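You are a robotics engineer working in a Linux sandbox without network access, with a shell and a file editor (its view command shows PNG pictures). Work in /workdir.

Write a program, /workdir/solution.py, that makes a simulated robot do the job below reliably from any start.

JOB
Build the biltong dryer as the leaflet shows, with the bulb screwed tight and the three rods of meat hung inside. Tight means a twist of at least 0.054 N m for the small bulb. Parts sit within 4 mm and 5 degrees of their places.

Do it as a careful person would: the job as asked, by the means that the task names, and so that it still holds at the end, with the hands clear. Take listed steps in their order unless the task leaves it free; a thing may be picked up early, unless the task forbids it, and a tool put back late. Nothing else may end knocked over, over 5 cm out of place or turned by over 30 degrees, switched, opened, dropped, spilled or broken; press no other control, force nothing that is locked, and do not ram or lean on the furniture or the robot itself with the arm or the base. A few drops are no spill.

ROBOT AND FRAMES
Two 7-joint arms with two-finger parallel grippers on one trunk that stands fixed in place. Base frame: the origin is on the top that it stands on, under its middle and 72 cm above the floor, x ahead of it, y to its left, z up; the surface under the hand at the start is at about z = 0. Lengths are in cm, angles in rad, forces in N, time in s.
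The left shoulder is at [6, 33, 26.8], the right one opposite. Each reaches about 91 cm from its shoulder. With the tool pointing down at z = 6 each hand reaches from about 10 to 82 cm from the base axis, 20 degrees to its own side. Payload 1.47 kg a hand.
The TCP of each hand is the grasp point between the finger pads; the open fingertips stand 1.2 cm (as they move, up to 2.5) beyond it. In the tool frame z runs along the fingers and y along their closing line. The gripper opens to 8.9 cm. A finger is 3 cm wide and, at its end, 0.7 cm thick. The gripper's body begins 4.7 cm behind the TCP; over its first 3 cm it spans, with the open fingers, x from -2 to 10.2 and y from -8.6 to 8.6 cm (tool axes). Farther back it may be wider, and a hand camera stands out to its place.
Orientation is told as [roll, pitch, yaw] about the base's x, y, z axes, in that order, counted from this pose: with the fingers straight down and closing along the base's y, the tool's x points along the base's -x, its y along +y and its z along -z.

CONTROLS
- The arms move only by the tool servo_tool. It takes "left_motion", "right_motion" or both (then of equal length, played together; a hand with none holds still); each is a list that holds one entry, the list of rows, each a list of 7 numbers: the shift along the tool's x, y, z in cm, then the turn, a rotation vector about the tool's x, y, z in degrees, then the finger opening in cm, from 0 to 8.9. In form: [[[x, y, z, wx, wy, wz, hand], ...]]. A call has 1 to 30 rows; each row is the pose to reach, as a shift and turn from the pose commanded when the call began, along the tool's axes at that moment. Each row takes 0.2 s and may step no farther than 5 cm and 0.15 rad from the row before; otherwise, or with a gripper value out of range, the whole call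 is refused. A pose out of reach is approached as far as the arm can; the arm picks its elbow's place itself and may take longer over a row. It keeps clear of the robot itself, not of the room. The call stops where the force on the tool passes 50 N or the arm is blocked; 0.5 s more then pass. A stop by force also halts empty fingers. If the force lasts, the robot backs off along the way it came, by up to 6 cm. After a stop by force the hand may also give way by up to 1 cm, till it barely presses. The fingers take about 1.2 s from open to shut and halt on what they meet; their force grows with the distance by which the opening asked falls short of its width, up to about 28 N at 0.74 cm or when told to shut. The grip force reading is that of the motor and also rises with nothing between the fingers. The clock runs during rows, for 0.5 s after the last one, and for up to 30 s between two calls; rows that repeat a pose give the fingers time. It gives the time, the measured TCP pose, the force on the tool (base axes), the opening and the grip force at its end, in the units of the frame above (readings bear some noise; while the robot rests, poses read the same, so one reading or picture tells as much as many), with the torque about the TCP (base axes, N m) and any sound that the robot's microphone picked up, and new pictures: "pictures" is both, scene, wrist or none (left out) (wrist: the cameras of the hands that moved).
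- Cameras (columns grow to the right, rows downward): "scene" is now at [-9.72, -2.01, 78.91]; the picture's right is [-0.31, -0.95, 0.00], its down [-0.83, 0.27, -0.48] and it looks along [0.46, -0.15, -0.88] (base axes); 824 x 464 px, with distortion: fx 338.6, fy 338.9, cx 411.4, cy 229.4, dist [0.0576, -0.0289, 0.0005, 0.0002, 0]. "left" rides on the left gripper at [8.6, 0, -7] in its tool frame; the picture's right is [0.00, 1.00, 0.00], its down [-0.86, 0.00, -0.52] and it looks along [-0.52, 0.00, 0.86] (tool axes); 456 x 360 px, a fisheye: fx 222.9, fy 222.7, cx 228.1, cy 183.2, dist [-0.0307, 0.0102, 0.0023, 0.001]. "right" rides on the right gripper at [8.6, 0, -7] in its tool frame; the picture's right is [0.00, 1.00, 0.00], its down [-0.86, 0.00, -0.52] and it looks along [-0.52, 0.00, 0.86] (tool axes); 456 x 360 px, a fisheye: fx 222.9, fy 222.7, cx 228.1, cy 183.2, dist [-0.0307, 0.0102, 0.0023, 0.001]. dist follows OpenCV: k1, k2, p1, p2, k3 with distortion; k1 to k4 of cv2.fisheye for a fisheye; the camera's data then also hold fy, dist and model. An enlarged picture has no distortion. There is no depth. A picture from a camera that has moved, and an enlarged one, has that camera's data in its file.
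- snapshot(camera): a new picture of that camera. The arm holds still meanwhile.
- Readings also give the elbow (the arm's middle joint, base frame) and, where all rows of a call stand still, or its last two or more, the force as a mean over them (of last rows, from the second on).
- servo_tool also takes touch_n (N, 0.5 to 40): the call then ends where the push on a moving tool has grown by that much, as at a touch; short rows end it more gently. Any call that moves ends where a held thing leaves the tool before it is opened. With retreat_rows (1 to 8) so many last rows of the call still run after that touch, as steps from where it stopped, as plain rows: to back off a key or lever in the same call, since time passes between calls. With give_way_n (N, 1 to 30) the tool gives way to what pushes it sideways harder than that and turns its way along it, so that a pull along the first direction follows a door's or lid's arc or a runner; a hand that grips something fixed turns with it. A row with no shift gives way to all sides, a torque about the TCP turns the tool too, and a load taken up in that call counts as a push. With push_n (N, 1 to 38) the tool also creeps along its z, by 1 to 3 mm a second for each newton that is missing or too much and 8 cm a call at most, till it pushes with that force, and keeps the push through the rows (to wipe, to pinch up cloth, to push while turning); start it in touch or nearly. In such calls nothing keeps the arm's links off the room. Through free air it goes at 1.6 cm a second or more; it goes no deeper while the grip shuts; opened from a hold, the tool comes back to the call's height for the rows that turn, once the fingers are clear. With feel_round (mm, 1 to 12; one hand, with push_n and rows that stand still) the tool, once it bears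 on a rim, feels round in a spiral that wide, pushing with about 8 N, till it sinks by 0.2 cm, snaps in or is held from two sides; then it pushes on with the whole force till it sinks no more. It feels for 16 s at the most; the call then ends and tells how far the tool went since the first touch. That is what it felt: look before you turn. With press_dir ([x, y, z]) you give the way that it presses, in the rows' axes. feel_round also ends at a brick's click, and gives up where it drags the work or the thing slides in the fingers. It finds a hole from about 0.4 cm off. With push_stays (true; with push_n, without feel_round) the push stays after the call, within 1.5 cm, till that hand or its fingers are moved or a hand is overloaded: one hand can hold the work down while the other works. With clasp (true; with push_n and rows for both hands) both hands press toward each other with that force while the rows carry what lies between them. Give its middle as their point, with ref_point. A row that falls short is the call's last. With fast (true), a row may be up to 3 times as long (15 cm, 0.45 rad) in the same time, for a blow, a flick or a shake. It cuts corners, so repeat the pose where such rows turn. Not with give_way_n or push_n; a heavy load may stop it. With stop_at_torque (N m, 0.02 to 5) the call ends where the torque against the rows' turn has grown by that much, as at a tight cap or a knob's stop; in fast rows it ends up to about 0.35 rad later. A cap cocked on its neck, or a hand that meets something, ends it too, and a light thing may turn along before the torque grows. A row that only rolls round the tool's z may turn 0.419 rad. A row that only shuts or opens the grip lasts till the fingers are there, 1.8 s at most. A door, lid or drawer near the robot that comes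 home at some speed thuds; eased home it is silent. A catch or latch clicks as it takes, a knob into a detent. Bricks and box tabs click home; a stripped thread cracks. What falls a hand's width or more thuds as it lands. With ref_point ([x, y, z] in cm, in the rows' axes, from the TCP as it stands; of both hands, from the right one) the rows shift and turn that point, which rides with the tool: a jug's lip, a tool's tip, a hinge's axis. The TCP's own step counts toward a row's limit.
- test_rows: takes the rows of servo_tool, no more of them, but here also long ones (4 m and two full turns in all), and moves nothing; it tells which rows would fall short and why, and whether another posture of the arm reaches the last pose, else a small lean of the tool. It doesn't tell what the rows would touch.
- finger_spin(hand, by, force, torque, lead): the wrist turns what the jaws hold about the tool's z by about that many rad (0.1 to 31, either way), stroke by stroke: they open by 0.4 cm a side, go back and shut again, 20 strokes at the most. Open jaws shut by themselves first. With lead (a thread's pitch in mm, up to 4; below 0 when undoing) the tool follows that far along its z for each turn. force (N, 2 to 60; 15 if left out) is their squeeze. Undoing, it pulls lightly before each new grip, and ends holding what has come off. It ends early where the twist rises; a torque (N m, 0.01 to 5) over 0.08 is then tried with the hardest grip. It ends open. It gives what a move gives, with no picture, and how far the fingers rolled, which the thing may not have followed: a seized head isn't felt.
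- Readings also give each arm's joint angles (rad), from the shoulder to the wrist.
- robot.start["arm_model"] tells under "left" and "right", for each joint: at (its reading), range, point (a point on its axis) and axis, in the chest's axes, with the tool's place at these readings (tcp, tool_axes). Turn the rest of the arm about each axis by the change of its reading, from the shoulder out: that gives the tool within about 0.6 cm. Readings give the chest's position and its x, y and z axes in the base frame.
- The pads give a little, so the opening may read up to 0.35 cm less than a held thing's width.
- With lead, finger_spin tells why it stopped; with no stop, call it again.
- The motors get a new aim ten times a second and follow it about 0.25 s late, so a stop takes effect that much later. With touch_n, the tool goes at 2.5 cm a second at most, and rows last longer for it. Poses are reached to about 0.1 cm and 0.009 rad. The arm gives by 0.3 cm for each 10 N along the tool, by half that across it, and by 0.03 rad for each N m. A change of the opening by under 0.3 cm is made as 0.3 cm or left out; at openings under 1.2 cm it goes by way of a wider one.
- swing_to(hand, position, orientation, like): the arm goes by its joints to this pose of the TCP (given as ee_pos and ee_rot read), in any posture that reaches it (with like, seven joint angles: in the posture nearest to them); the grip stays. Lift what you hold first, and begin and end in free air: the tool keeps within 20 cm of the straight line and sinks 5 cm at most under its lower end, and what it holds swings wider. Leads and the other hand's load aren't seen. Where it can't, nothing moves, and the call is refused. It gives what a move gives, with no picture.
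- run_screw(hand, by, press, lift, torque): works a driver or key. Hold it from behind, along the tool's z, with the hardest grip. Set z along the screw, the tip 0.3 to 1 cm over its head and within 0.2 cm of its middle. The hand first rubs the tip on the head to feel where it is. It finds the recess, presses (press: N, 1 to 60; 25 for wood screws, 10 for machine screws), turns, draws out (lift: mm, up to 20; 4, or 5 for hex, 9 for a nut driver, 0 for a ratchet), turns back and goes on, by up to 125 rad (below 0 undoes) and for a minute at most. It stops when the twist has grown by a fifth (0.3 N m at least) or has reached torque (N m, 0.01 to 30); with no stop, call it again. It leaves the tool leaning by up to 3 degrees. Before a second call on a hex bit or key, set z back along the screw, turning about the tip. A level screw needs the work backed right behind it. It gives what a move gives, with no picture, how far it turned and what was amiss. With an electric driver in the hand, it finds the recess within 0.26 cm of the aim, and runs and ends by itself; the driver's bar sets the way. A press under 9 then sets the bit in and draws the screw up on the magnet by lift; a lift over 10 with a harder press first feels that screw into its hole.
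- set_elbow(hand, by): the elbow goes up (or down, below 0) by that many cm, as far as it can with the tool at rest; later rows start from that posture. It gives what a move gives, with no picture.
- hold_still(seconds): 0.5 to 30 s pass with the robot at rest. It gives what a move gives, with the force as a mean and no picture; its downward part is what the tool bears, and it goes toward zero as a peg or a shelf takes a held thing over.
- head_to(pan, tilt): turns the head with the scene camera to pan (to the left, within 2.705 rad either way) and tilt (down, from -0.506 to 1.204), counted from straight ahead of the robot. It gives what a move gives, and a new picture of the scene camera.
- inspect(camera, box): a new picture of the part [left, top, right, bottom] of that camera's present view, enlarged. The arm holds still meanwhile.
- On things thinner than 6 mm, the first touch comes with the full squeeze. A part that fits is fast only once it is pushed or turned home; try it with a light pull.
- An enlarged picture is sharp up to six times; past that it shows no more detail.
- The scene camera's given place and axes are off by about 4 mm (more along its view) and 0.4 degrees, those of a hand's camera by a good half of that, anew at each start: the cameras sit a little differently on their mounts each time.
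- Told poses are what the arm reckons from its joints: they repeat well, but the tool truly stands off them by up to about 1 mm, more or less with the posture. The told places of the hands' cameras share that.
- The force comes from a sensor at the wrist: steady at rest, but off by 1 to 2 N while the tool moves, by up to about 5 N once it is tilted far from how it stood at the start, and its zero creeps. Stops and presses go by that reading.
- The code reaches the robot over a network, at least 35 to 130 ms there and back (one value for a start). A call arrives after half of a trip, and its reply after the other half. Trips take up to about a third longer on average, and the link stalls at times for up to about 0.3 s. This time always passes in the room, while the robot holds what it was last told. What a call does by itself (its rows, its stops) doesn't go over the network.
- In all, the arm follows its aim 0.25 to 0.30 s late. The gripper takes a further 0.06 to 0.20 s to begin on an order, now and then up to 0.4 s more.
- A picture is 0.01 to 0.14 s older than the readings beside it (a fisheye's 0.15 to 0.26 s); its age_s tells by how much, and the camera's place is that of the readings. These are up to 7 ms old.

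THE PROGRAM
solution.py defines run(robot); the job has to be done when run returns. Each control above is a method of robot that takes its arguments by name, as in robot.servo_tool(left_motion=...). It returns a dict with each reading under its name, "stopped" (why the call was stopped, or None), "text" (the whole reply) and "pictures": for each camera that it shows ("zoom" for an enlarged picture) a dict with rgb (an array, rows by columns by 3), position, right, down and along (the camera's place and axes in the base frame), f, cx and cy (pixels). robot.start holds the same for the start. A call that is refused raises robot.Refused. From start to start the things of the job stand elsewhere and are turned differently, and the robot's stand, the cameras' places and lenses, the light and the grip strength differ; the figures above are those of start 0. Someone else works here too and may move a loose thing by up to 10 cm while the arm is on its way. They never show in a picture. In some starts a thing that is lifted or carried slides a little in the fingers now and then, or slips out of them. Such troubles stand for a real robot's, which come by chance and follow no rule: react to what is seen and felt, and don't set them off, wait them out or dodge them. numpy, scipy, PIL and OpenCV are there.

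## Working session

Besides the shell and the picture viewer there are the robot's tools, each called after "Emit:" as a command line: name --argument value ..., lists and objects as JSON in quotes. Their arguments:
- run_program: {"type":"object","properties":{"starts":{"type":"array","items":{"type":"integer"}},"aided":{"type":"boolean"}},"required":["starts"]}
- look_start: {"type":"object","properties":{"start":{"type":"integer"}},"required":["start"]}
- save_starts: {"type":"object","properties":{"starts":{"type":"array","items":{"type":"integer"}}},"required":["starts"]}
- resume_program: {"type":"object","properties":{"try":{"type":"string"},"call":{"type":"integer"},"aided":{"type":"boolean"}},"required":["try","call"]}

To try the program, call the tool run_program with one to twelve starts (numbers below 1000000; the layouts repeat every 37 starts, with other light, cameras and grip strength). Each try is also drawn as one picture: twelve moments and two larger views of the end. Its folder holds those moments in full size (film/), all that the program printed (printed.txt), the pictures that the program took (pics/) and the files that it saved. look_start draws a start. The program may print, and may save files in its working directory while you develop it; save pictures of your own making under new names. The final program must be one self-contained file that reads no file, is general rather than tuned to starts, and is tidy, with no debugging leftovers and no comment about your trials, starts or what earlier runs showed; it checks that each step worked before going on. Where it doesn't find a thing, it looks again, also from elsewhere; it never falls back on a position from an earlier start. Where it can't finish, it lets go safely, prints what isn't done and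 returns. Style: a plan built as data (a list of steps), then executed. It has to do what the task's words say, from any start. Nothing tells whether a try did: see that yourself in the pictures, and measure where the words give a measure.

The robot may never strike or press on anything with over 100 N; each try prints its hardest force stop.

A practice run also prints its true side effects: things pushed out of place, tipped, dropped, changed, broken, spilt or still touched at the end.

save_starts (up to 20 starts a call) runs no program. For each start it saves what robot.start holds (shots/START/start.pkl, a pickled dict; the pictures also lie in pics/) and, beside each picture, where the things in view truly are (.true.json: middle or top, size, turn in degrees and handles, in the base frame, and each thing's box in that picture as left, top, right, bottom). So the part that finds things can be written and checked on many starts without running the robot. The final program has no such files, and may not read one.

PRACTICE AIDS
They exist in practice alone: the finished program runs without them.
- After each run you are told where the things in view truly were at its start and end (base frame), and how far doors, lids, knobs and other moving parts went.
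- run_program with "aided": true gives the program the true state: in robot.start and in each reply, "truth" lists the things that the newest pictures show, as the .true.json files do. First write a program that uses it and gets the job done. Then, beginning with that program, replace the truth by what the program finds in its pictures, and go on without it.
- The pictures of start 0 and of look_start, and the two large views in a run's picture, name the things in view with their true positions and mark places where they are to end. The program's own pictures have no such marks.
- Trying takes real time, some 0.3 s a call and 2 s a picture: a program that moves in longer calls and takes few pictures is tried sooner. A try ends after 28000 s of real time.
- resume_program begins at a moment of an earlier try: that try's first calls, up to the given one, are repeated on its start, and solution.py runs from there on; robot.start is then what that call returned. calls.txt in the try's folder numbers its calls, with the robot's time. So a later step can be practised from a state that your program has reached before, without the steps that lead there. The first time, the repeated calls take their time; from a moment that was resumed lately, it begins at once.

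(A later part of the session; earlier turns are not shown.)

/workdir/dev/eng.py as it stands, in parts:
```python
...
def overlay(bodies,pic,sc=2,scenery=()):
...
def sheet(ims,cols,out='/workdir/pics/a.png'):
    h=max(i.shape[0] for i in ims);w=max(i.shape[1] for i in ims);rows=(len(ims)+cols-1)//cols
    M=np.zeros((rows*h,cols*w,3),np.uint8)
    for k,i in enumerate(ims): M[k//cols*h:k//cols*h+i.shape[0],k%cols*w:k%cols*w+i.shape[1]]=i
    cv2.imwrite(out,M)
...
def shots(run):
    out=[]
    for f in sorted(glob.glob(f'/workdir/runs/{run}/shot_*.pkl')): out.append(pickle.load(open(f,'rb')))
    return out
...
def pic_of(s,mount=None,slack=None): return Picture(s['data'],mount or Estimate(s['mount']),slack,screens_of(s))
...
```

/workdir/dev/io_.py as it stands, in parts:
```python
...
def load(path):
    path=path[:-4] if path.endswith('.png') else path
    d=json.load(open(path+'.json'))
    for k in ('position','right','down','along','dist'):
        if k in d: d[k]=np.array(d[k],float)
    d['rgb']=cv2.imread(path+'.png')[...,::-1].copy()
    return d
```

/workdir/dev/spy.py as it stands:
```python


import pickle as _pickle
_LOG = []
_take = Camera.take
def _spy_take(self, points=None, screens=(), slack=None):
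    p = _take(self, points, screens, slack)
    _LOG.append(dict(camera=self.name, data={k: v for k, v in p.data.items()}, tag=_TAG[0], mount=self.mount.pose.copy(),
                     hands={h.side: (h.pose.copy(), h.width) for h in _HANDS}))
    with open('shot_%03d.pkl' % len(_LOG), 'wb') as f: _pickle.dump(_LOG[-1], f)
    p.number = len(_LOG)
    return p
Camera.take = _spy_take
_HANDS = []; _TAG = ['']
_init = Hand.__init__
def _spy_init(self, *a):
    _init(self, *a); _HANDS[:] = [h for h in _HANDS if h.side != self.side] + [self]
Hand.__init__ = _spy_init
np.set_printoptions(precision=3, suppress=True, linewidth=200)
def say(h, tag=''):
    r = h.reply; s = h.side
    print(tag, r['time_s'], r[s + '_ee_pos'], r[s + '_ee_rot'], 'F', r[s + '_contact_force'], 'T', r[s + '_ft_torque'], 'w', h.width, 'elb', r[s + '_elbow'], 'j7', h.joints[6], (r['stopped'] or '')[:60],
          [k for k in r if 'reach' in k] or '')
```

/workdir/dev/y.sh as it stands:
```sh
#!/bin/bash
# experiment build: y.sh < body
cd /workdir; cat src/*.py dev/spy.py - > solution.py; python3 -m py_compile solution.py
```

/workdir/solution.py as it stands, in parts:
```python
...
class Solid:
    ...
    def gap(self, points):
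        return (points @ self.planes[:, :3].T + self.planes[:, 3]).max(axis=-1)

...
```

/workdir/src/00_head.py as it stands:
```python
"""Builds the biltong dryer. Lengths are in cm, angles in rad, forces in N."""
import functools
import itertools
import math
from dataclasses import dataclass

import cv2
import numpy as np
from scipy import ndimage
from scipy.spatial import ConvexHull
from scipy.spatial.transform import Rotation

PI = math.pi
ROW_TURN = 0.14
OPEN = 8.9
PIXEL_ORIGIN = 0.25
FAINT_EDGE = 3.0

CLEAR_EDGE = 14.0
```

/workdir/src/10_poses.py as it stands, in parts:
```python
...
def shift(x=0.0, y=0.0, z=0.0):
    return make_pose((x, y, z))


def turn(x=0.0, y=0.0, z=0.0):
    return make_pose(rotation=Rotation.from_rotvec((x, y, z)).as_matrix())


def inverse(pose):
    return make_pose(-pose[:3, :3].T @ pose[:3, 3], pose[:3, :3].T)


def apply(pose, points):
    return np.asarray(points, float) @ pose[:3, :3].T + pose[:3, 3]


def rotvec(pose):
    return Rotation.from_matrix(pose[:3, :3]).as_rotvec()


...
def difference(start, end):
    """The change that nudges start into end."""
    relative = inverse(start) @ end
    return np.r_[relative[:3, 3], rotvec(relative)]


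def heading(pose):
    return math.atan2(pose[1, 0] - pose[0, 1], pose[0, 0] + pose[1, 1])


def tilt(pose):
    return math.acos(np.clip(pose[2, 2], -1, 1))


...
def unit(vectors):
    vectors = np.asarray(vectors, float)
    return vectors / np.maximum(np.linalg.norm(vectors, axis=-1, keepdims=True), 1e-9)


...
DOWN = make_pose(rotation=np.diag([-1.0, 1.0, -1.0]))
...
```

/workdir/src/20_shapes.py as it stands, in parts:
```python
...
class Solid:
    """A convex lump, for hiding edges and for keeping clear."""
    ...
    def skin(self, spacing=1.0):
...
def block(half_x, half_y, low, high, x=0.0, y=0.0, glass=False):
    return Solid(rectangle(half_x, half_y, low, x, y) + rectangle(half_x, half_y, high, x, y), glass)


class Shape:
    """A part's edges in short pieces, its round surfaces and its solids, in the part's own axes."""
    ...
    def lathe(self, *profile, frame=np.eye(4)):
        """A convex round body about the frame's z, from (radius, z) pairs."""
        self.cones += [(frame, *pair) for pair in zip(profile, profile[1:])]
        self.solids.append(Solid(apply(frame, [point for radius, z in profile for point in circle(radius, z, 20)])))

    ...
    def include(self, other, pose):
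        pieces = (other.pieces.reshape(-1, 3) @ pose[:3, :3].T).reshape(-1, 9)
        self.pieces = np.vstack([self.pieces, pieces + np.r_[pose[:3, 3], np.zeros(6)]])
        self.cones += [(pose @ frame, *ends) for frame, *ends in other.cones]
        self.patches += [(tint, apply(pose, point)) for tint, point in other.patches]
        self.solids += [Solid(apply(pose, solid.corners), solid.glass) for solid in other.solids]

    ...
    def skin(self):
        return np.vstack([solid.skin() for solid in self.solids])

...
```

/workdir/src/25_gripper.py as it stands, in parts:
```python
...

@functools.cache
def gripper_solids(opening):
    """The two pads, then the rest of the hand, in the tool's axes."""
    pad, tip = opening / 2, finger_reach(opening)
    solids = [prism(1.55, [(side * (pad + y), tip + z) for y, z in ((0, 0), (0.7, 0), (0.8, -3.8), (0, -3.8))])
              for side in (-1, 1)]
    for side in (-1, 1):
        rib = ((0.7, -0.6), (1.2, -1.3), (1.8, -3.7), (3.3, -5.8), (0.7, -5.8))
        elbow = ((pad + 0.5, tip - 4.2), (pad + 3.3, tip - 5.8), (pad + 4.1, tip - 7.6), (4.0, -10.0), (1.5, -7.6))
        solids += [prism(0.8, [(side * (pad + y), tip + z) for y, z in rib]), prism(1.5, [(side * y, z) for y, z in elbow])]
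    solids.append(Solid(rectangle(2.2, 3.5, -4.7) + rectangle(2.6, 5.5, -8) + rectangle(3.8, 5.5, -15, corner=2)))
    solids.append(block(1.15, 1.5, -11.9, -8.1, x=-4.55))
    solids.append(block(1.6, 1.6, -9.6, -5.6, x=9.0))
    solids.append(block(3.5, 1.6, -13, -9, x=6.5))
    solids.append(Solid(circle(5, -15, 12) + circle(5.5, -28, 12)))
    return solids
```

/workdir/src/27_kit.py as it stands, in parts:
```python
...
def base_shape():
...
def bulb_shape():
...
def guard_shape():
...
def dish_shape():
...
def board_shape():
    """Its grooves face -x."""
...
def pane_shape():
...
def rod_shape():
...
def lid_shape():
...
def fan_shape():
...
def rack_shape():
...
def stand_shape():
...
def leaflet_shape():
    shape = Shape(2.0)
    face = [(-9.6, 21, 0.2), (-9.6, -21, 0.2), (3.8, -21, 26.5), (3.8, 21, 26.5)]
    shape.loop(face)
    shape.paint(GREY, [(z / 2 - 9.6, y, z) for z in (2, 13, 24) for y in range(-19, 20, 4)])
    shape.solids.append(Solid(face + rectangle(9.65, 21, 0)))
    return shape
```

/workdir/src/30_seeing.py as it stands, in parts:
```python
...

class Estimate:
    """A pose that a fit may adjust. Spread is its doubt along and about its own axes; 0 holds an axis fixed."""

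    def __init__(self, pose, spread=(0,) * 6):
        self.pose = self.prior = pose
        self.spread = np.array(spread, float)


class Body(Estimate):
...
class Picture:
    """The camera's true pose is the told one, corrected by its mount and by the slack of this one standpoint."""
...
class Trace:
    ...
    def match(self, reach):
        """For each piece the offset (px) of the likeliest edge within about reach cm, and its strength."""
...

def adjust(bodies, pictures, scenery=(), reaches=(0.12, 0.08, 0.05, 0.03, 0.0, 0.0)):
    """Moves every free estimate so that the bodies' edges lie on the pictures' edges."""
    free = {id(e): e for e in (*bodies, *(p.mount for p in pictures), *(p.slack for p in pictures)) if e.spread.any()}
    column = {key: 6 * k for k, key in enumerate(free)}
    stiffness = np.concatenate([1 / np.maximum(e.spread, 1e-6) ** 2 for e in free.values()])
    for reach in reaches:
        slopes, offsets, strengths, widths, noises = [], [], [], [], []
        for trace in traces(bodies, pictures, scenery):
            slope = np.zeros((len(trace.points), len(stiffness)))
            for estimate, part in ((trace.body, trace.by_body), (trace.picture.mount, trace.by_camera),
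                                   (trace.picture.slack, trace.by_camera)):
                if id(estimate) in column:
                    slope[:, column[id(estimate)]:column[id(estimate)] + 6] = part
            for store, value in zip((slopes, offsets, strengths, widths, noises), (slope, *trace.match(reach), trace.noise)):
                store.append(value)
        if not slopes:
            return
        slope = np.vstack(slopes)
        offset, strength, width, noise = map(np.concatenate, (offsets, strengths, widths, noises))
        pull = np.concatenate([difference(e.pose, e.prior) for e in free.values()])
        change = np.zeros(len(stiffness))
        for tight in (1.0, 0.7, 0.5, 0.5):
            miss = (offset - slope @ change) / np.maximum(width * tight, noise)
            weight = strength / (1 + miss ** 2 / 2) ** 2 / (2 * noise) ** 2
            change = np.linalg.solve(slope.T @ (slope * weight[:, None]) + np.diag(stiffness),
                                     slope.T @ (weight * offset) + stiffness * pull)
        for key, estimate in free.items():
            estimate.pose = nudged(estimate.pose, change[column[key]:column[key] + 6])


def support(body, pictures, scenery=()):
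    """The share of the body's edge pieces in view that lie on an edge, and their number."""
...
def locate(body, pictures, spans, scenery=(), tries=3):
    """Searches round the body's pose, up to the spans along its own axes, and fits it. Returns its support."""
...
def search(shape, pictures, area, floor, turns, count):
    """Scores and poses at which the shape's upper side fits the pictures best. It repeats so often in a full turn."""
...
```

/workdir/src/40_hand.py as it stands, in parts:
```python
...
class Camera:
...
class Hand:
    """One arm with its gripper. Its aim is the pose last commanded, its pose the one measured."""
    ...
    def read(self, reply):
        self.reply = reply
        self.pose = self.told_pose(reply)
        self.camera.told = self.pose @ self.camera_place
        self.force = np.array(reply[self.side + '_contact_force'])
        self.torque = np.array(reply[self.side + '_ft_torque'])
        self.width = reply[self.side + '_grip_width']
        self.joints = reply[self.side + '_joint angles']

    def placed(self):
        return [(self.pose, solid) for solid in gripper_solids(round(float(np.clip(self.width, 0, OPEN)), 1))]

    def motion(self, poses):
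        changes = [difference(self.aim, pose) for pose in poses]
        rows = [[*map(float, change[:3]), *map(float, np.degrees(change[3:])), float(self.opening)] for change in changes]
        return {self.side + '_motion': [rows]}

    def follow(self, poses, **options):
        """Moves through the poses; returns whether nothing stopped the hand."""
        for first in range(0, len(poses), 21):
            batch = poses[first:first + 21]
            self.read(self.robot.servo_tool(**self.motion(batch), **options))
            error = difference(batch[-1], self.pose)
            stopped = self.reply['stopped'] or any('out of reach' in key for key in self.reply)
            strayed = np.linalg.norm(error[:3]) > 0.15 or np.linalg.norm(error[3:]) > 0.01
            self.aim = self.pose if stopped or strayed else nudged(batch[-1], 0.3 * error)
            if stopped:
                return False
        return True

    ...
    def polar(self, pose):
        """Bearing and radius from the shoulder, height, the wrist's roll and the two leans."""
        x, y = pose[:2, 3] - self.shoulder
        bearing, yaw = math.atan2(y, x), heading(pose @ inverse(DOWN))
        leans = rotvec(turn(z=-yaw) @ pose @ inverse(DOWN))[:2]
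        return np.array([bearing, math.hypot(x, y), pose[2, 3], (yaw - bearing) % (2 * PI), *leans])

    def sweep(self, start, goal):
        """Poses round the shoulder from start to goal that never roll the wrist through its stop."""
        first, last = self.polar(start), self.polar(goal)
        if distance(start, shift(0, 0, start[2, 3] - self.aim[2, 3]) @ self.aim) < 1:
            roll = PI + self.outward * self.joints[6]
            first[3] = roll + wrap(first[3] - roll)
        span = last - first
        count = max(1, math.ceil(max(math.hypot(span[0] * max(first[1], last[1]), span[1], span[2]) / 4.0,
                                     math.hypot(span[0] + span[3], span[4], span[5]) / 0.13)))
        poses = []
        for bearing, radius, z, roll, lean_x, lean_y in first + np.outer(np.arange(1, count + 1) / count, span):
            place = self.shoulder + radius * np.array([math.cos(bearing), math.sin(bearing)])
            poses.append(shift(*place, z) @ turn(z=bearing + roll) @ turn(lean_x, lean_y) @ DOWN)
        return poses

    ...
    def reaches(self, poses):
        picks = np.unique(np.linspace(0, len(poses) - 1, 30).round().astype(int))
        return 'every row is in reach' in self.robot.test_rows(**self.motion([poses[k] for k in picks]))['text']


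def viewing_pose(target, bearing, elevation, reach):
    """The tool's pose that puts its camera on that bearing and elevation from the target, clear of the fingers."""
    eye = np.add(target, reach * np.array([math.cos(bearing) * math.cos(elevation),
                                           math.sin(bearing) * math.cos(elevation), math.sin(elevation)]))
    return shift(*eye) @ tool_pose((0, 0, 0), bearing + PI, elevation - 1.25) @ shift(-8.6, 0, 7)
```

```bash
cd /workdir && python3 - <<'E'
def sub(f,a,b,n=1):
    s=open(f).read(); assert a in s,(f,a); open(f,'w').write(s.replace(a,b) if n==0 else s.replace(a,b,n))
f='/workdir/src/40_hand.py'
sub(f,'''        changes = [difference(self.aim, pose) for pose in poses]
        rows = [[*map(float, change[:3]), *map(float, np.degrees(change[3:])), float(self.opening)] for change in changes]
''','''        rows, last = [], np.zeros(3)
        for pose in poses:
            change = difference(self.aim, pose)
            last = min(change[3:], change[3:] - 2 * PI * unit(change[3:]), key=lambda vector: np.linalg.norm(vector - last))
            rows.append([*map(float, change[:3]), *map(float, np.degrees(last)), float(self.opening)])
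''')
sub(f,"len(poses), 21):\n            batch = poses[first:first + 21]","len(poses), 30):\n            batch = poses[first:first + 30]")
sub(f,"leans = rotvec(turn(z=-yaw) @ pose @ inverse(DOWN))[:2]","leans = rotvec(pose @ inverse(DOWN) @ turn(z=-yaw))[:2]")
sub(f,"shift(*place, z) @ turn(z=bearing + roll) @ turn(lean_x, lean_y) @ DOWN","shift(*place, z) @ turn(lean_x, lean_y) @ turn(z=bearing + roll) @ DOWN")
sub(f,'''        return 'every row is in reach' in self.robot.test_rows(**self.motion([poses[k] for k in picks]))['text']''',
'''        reply = self.robot.test_rows(**self.motion([poses[k] for k in picks]))
        if 'every row is in reach' not in reply['text']: print('   no reach:', str([v for k, v in reply.items() if 'short' in k])[:150])  #DBG
        return 'every row is in reach' in reply['text']''')
sub(f,"        self.joints = reply[self.side + '_joint angles']\n","        self.joints = reply[self.side + '_joint angles']\n        self.elbow = np.array(reply[self.side + '_elbow'])\n")
sub(f,"    def motion(self, poses):",'''    def arm(self):
        """The hand and its forearm as solids."""
        cube = np.array(list(itertools.product((-6, 6), repeat=3)))
        forearm = Solid(np.vstack([cube + self.elbow, cube + apply(self.pose, (0, 0, -25))]))
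        return self.placed() + [(np.eye(4), forearm)]

    def motion(self, poses):''')
f='/workdir/src/30_seeing.py'
sub(f,'''        self.pose = self.prior = pose
        self.spread = np.array(spread, float)
''','''        self.pose = pose
        self.doubt(spread)

    def doubt(self, spread):
        self.prior, self.spread = self.pose, np.array(spread, float)
''')
sub(f,"def adjust(bodies, pictures, scenery=(), reaches=(0.12, 0.08, 0.05, 0.03, 0.0, 0.0)):","def adjust(bodies, pictures, scenery=(), reaches=NEAR):")
sub(f,"class Estimate:","NEAR = (0.12, 0.08, 0.05, 0.03, 0.0, 0.0)\nWIDE = (0.6, 0.45, 0.3, 0.2) + NEAR\nFIXED = (0,) * 6\n\n\nclass Estimate:")
sub(f,"spread=(0,) * 6","spread=FIXED",0)
sub(f,"    stiffness = np.concatenate([1 / np.maximum","    if not free:\n        return\n    stiffness = np.concatenate([1 / np.maximum")
f='/workdir/src/25_gripper.py'
s=open(f).read()+'''

@functools.cache
def gripper_skin(opening):
    solids = gripper_solids(opening)
    return np.vstack([solid.skin(0.5) for solid in solids[:3] + solids[4:5]] + [solid.skin(1.2) for solid in solids[3:]])


def clearance(points, poses, obstacles, enough=3.0):
    """The least gap between points that ride through the poses and the obstacles, up to enough."""
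    least = enough
    for pose in poses:
        moved = apply(pose, points)
        low, high = moved.min(axis=0), moved.max(axis=0)
        for place, solid, bounds in obstacles:
            if (bounds[0] - least < high).all() and (bounds[1] + least > low).all():
                near = moved[((moved > bounds[0] - least) & (moved < bounds[1] + least)).all(axis=1)]
                if len(near):
                    least = min(least, solid.gap(apply(place, near)).min())
        if least < 0:
            break
    return least


def as_obstacles(placed):
    corners = [apply(pose, solid.corners) for pose, solid in placed]
    return [(inverse(pose), solid, (points.min(axis=0), points.max(axis=0))) for (pose, solid), points in zip(placed, corners)]
'''
open(f,'w').write(s)
E
cat > src/45_kinds.py <<'E'

# ---------------------------------------------------------------- kinds of things

FLAT = (1, 1, 0.05, 0.002, 0.002, 0.05)
LOOSE = (1, 1, 0.4, 0.12, 0.12, 0.1)
SEATED = (0.4, 0.4, 0.15, 0.02, 0.02, 0.02)


@dataclass(eq=False)
class Kind:
    """turns is how often the shape repeats in a full turn (0: round); a holder has contents, with their poses in it."""
    name: str
    shape: Shape
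    turns: int
    doubt: tuple
    floor: float = 0.0
    contents: tuple = ()


BASE = Kind('base', base_shape(), 2, FLAT)
BULB = Kind('bulb', bulb_shape(), 0, SEATED)
GUARD = Kind('guard', guard_shape(), 0, LOOSE, MAT / 2)
DISH = Kind('dish', dish_shape(), 2, LOOSE, MAT / 2)
BOARD = Kind('end board', board_shape(), 1, SEATED)
PANE = Kind('pane', pane_shape(), 2, SEATED)
ROD = Kind('rod', rod_shape(), 2, (0.4, 0.4, 0.15, 0.02, 0, 0.02))
LID = Kind('lid', lid_shape(), 2, (1, 1, 0.4, 0.04, 0.04, 0.1), MAT)
FAN = Kind('fan', fan_shape(), 0, LOOSE, MAT / 2)
LEAFLET = Kind('leaflet', leaflet_shape(), 1, FLAT)
RACK = Kind('rack', rack_shape(), 1, FLAT, contents=(
    (BULB, shift(-4.4, -4.0, 0.8)), (PANE, shift(1.0, 0, MAT)), (PANE, shift(5.2, 0, MAT)),
    (BOARD, shift(9.6, 0, MAT)), (BOARD, shift(14.2, 0, MAT))))
STAND = Kind('rod stand', stand_shape(), 1, FLAT, contents=tuple((ROD, shift(x, 0, 3.6)) for x in (5.0, 9.2, 13.4)))


class Thing(Body):
    def __init__(self, kind, pose):
        super().__init__(kind.shape, pose)
        self.kind = kind
        self.built_in = False

    def doubt(self, spread):
        super().doubt(spread)
        if spread is not FIXED and not self.kind.turns:
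            self.spread[5] = 0

    @property
    def corners(self):
        return apply(self.pose, self.shape.corners)
E
cat > src/50_bench.py <<'E'

# ---------------------------------------------------------------- the bench: what stands where

TABLE = ((-2, 72), (-78, 78))
SAFE_HEIGHT = 31.0
WANTED = (RACK, STAND, LID, LEAFLET, FAN, DISH, DISH, GUARD)
SLACK = (0.04, 0.04, 0.04, 0.001, 0.001, 0.001)


class GiveUp(Exception):
    pass


def robot_mounts():
    shape = Shape()
    for x, y, radius, height in ((6, 33, 5.0, 34), (6, -33, 5.0, 34), (0, 0, 5.0, 80)):
        shape.lathe((6.5, 0), (6.5, 1.2), frame=shift(x, y))
        shape.lathe((radius, 1.2), (radius, height), frame=shift(x, y))
    return Body(shape, np.eye(4))


class Bench:
    def __init__(self, robot):
        self.robot = robot
        self.hands = [Hand(robot, 'left'), Hand(robot, 'right')]
        self.scene = Camera(robot, 'scene', (0.5, 0.5, 1.0, 0.008, 0.008, 0.008))
        self.mounts = robot_mounts()
        self.things = []

    def all(self, kind):
        return [thing for thing in self.things if thing.kind is kind]

    @property
    def base(self):
        return self.all(BASE)[0]

    def scenery(self, *without):
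        return [self.mounts] + [thing for thing in self.things if thing not in without]

    def take(self, camera, points=None):
        return camera.take(points, [entry for hand in self.hands for entry in hand.placed()])

    def obstacles(self, hand, *without):
        """All that the hand has to keep clear of. The wall may be right behind the outermost thing on the right."""
        placed = [entry for body in self.scenery(*without) for entry in body.placed()]
        placed += [entry for other in self.hands if other is not hand for entry in other.arm()]
        placed.append((np.eye(4), block(200, 200, -10, 0)))
        for stand in self.all(STAND):
            placed.append((np.eye(4), block(200, 10, 0, 100, y=stand.pose[1, 3] - 27.5)))
        return as_obstacles(placed)

    def visit(self, hand, goal):
        """Takes the empty hand to a pose, over everything. Returns whether it got there."""
        way = hand.way(hand.aim, goal, SAFE_HEIGHT)
        free = clearance(gripper_skin(OPEN), way[1:], self.obstacles(hand)) > 1.0
        if not free: print('   visit not free')  #DBG
        return free and hand.reaches(way) and hand.follow(way)

    def view(self, hand, offset, bearing, elevation, reach):
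        """Goes to look at a place given from the base's middle; both are told for the left hand, mirrored for the right."""
        target = self.base.pose[:3, 3] + np.multiply(offset, (1, hand.outward, 1))
        return self.visit(hand, viewing_pose(target, bearing * hand.outward, elevation, reach))

    def park(self, hand):
        """Puts the hand aside, where its camera has the base in view."""
        if not any(self.view(hand, (0, 0, 8), bearing, 0.6, reach) for bearing, reach in ((1.1, 54), (1.0, 56), (1.2, 52))):
            raise GiveUp(f'the {hand.side} hand cannot get out of the way')

    def overlaps(self, body):
        others = as_obstacles([entry for other in self.scenery() for entry in other.placed()])
        points = body.shape.skin[body.shape.skin[:, 2] > 0.6 * body.shape.skin[:, 2].max()]
        footprint = np.vstack([points * (1, 1, share) + (0, 0, 0.8) for share in (0.2, 0.6, 1.0)])
        return clearance(footprint, [body.pose], others, 0.0) < -0.05

    def discover(self, kind, pictures, area=TABLE):
        """Adds the best match for a thing of that kind that stands clear of all known ones. Returns it, or None."""
        shape = Shape()
        for member, pose in ((kind, np.eye(4)), *kind.contents):
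            shape.include(member.shape, pose)
        matches = []
        for score, pose in search(shape, pictures, area, kind.floor, kind.turns, 10):
            thing = Thing(kind, pose)
            if score < 0.05 or len(matches) == 3:
                break
            if not self.overlaps(thing):
                thing.shape = shape
                thing.doubt(kind.doubt)
                adjust([thing], pictures, self.scenery(), WIDE)
                thing.shape = kind.shape
                matches.append((score * support(thing, pictures, self.scenery())[0], thing))
                print('   cand', kind.name, '%.2f %.2f' % (score, matches[-1][0] / score), where(thing.pose))  #DBG
        rating, thing = max(matches, key=lambda match: match[0], default=(0, None))
        if rating < 0.04:
            return None
        thing.doubt(FIXED)
        self.things += [thing] + [Thing(member, thing.pose @ pose) for member, pose in kind.contents]
        return thing

    def missing(self):
        kinds = list(WANTED)
        for thing in self.things:
            if thing.kind in kinds:
                kinds.remove(thing.kind)
        return kinds

    def find_base(self):
        overview = self.take(self.scene)
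        if not self.discover(BASE, [self.hold_mount(overview)], ((10, 60), (-45, 45))):
            raise GiveUp('the base is nowhere to be seen')

    def hold_mount(self, picture):
        picture.mount = Estimate(picture.mount.pose)
        return picture

    def calibrate(self, pictures):
        """Finds how the cameras sit on their mounts, from their views of the base."""
        base = self.base
        for picture in pictures:
            seen = Thing(BASE, base.pose)
            seen.doubt(FLAT)
            view = self.hold_mount(copy.copy(picture))
            locate(seen, [view], (1.5, 1.5, 0, 0, 0, 0))
            picture.slack = Estimate(np.eye(4), SLACK)
            picture.slack.pose = inverse(picture.told) @ base.pose @ inverse(seen.pose) @ picture.told
        base.doubt(FLAT)
        adjust([base], pictures, (), (0.2, 0.15) + NEAR)
        print('calib', where(base.pose), [('%.2f' % support(base, [p])[0], np.abs(difference(np.eye(4), p.slack.pose)[:3]).max().round(2).item()) for p in pictures])  #DBG
        base.doubt(FIXED)
        for camera in (self.scene, *(hand.camera for hand in self.hands)):
            camera.mount.doubt(FIXED)
            print('  mount', camera.name, difference(np.eye(4), camera.mount.pose) * [1, 1, 1, 100, 100, 100])  #DBG

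    def survey(self):
        self.find_base()
        close, wide = [], []
        self.park(self.hands[1])
        for hand in self.hands:
            for offset, bearing, elevation, reach in SURVEY_VIEWS:
                if self.view(hand, offset, bearing, elevation, reach):
                    if reach < 35:
                        close.append(self.take(hand.camera, self.base.corners))
                    else:
                        wide.append(self.take(hand.camera))
            self.park(hand)
            close.append(self.take(hand.camera, self.base.corners))
        close.append(self.take(self.scene, self.base.corners))
        wide.append(self.take(self.scene))
        self.calibrate(close)
        for kind in self.missing():
            self.discover(kind, wide)


SURVEY_VIEWS = (((0, 0, 2), -1.3, 1.1, 32), ((0, 27, 0), -PI / 2, 1.15, 41), ((20, 36, 0), 0, 1.2, 41),
                ((-2, 38, 0), PI / 2, 1.3, 41), ((0, 0, 2), 1.3, 1.0, 32))
E
sed -i 's/^import functools/import copy\nimport functools/' src/00_head.py
cat > dev/where.py <<'E'
def where(p): return '(%.2f %.2f %.2f y%.1f t%.1f)' % (*p[:3, 3], math.degrees(heading(p)), math.degrees(tilt(p)))
E
cat dev/where.py >> dev/spy.py; cat dev/where.py >> dev/eng.py
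dev/y.sh <<'E'
def run(robot):
    b=Bench(robot); b.survey()
    for t in b.things: print(t.kind.name,where(t.pose))
    say(b.hands[0]);say(b.hands[1])
E
cat > dev/t6.py <<'E'
exec(open('/workdir/dev/eng.py').read())
import time
class Rb: pass
st=int(sys.argv[1]); r=Rb(); r.start=pickle.load(open(f'/workdir/shots/{st}/start.pkl','rb'))
b=Bench(r); S=shots('013_start%d'%st); cams={'scene':b.scene,'left':b.hands[0].camera,'right':b.hands[1].camera}
b.take=lambda c,p=None: Picture(r.start['pictures']['scene'],b.scene.mount)
b.find_base()
mk=lambda s:pic_of(s,cams[s['camera']].mount)
b.calibrate([mk(s) for s in S[:1]+S[4:] if s['tag'][:4] in('cali','park')])
wide=[mk(s) for s in S if s['tag'][:4]=='surv']+[b.take(0)]
for k in b.missing(): t=time.time(); b.discover(k,wide); print(k.name,round(time.time()-t,1))
sheet([overlay(b.things,p,1.4) for p in wide[:-1]],3)
E
python3 dev/t6.py 18
```

```text
   cand base 0.28 0.66 (27.63 11.77 -0.00 y0.4 t0.0)
   cand base 0.08 0.35 (27.79 -24.66 0.00 y0.3 t0.0)
   cand base 0.07 0.00 (51.00 -3.00 0.00 y80.9 t0.0)
calib (27.75 11.49 0.02 y0.4 t0.1) [('0.92', 0.0), ('0.87', 0.03), ('0.87', 0.03), ('0.92', 0.02), ('0.90', 0.02), ('0.95', 0.02)]
  mount scene [-0.112  0.129 -0.687  0.21   0.517  0.029]
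  mount left [ 0.039  0.109 -0.079  0.329 -0.221 -0.453]
  mount right [ 0.02  -0.035 -0.39   0.019 -0.265  0.241]
   cand rack 0.26 0.46 (33.69 48.22 -0.01 y-0.0 t0.1)
   cand rack 0.12 0.36 (37.91 48.09 -0.02 y-0.1 t0.1)
   cand rack 0.10 0.32 (29.21 48.14 0.01 y0.1 t0.1)
rack 8.7
   cand rod stand 0.32 0.49 (36.55 -27.28 -0.09 y0.0 t0.1)
   cand rod stand 0.29 0.37 (54.92 -27.19 -0.09 y-179.3 t0.1)
   cand rod stand 0.15 0.26 (54.92 -33.02 -0.08 y179.8 t0.1)
rod stand 5.7
   cand lid 0.46 0.64 (28.26 -27.38 0.65 y0.2 t0.6)
   cand lid 0.11 0.30 (7.14 56.50 1.01 y130.7 t2.5)
   cand lid 0.11 0.36 (61.24 -35.50 0.68 y-0.5 t3.5)
lid 2.1
   cand leaflet 0.24 0.36 (53.04 8.61 0.01 y-8.6 t0.0)
   cand leaflet 0.23 0.38 (52.56 10.23 0.01 y-8.6 t0.0)
   cand leaflet 0.22 0.37 (53.42 12.62 -0.01 y-9.4 t0.0)
leaflet 2.3
   cand fan 0.30 0.49 (6.61 56.24 -0.12 y-0.0 t6.7)
   cand fan 0.13 0.43 (31.49 31.40 0.53 y-0.0 t6.4)
   cand fan 0.12 0.37 (20.07 43.15 0.61 y0.0 t9.0)
fan 1.9
   cand dish 0.20 0.49 (19.80 41.44 0.58 y98.0 t2.6)
   cand dish 0.18 0.44 (24.65 63.06 0.34 y64.1 t4.9)
   cand dish 0.15 0.08 (71.82 7.51 0.30 y85.1 t1.0)
dish 2.4
   cand dish 0.18 0.44 (24.65 63.06 0.34 y64.1 t4.9)
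   cand dish 0.15 0.08 (71.82 7.51 0.30 y85.1 t1.0)
   cand dish 0.12 0.15 (13.16 -61.39 0.64 y138.0 t4.7)
dish 2.3
   cand guard 0.31 0.42 (31.10 30.76 0.14 y0.0 t2.1)
   cand guard 0.13 0.26 (67.98 4.89 0.30 y-0.0 t0.9)
   cand guard 0.11 0.17 (67.13 10.18 0.27 y0.0 t7.1)
guard 1.8
```

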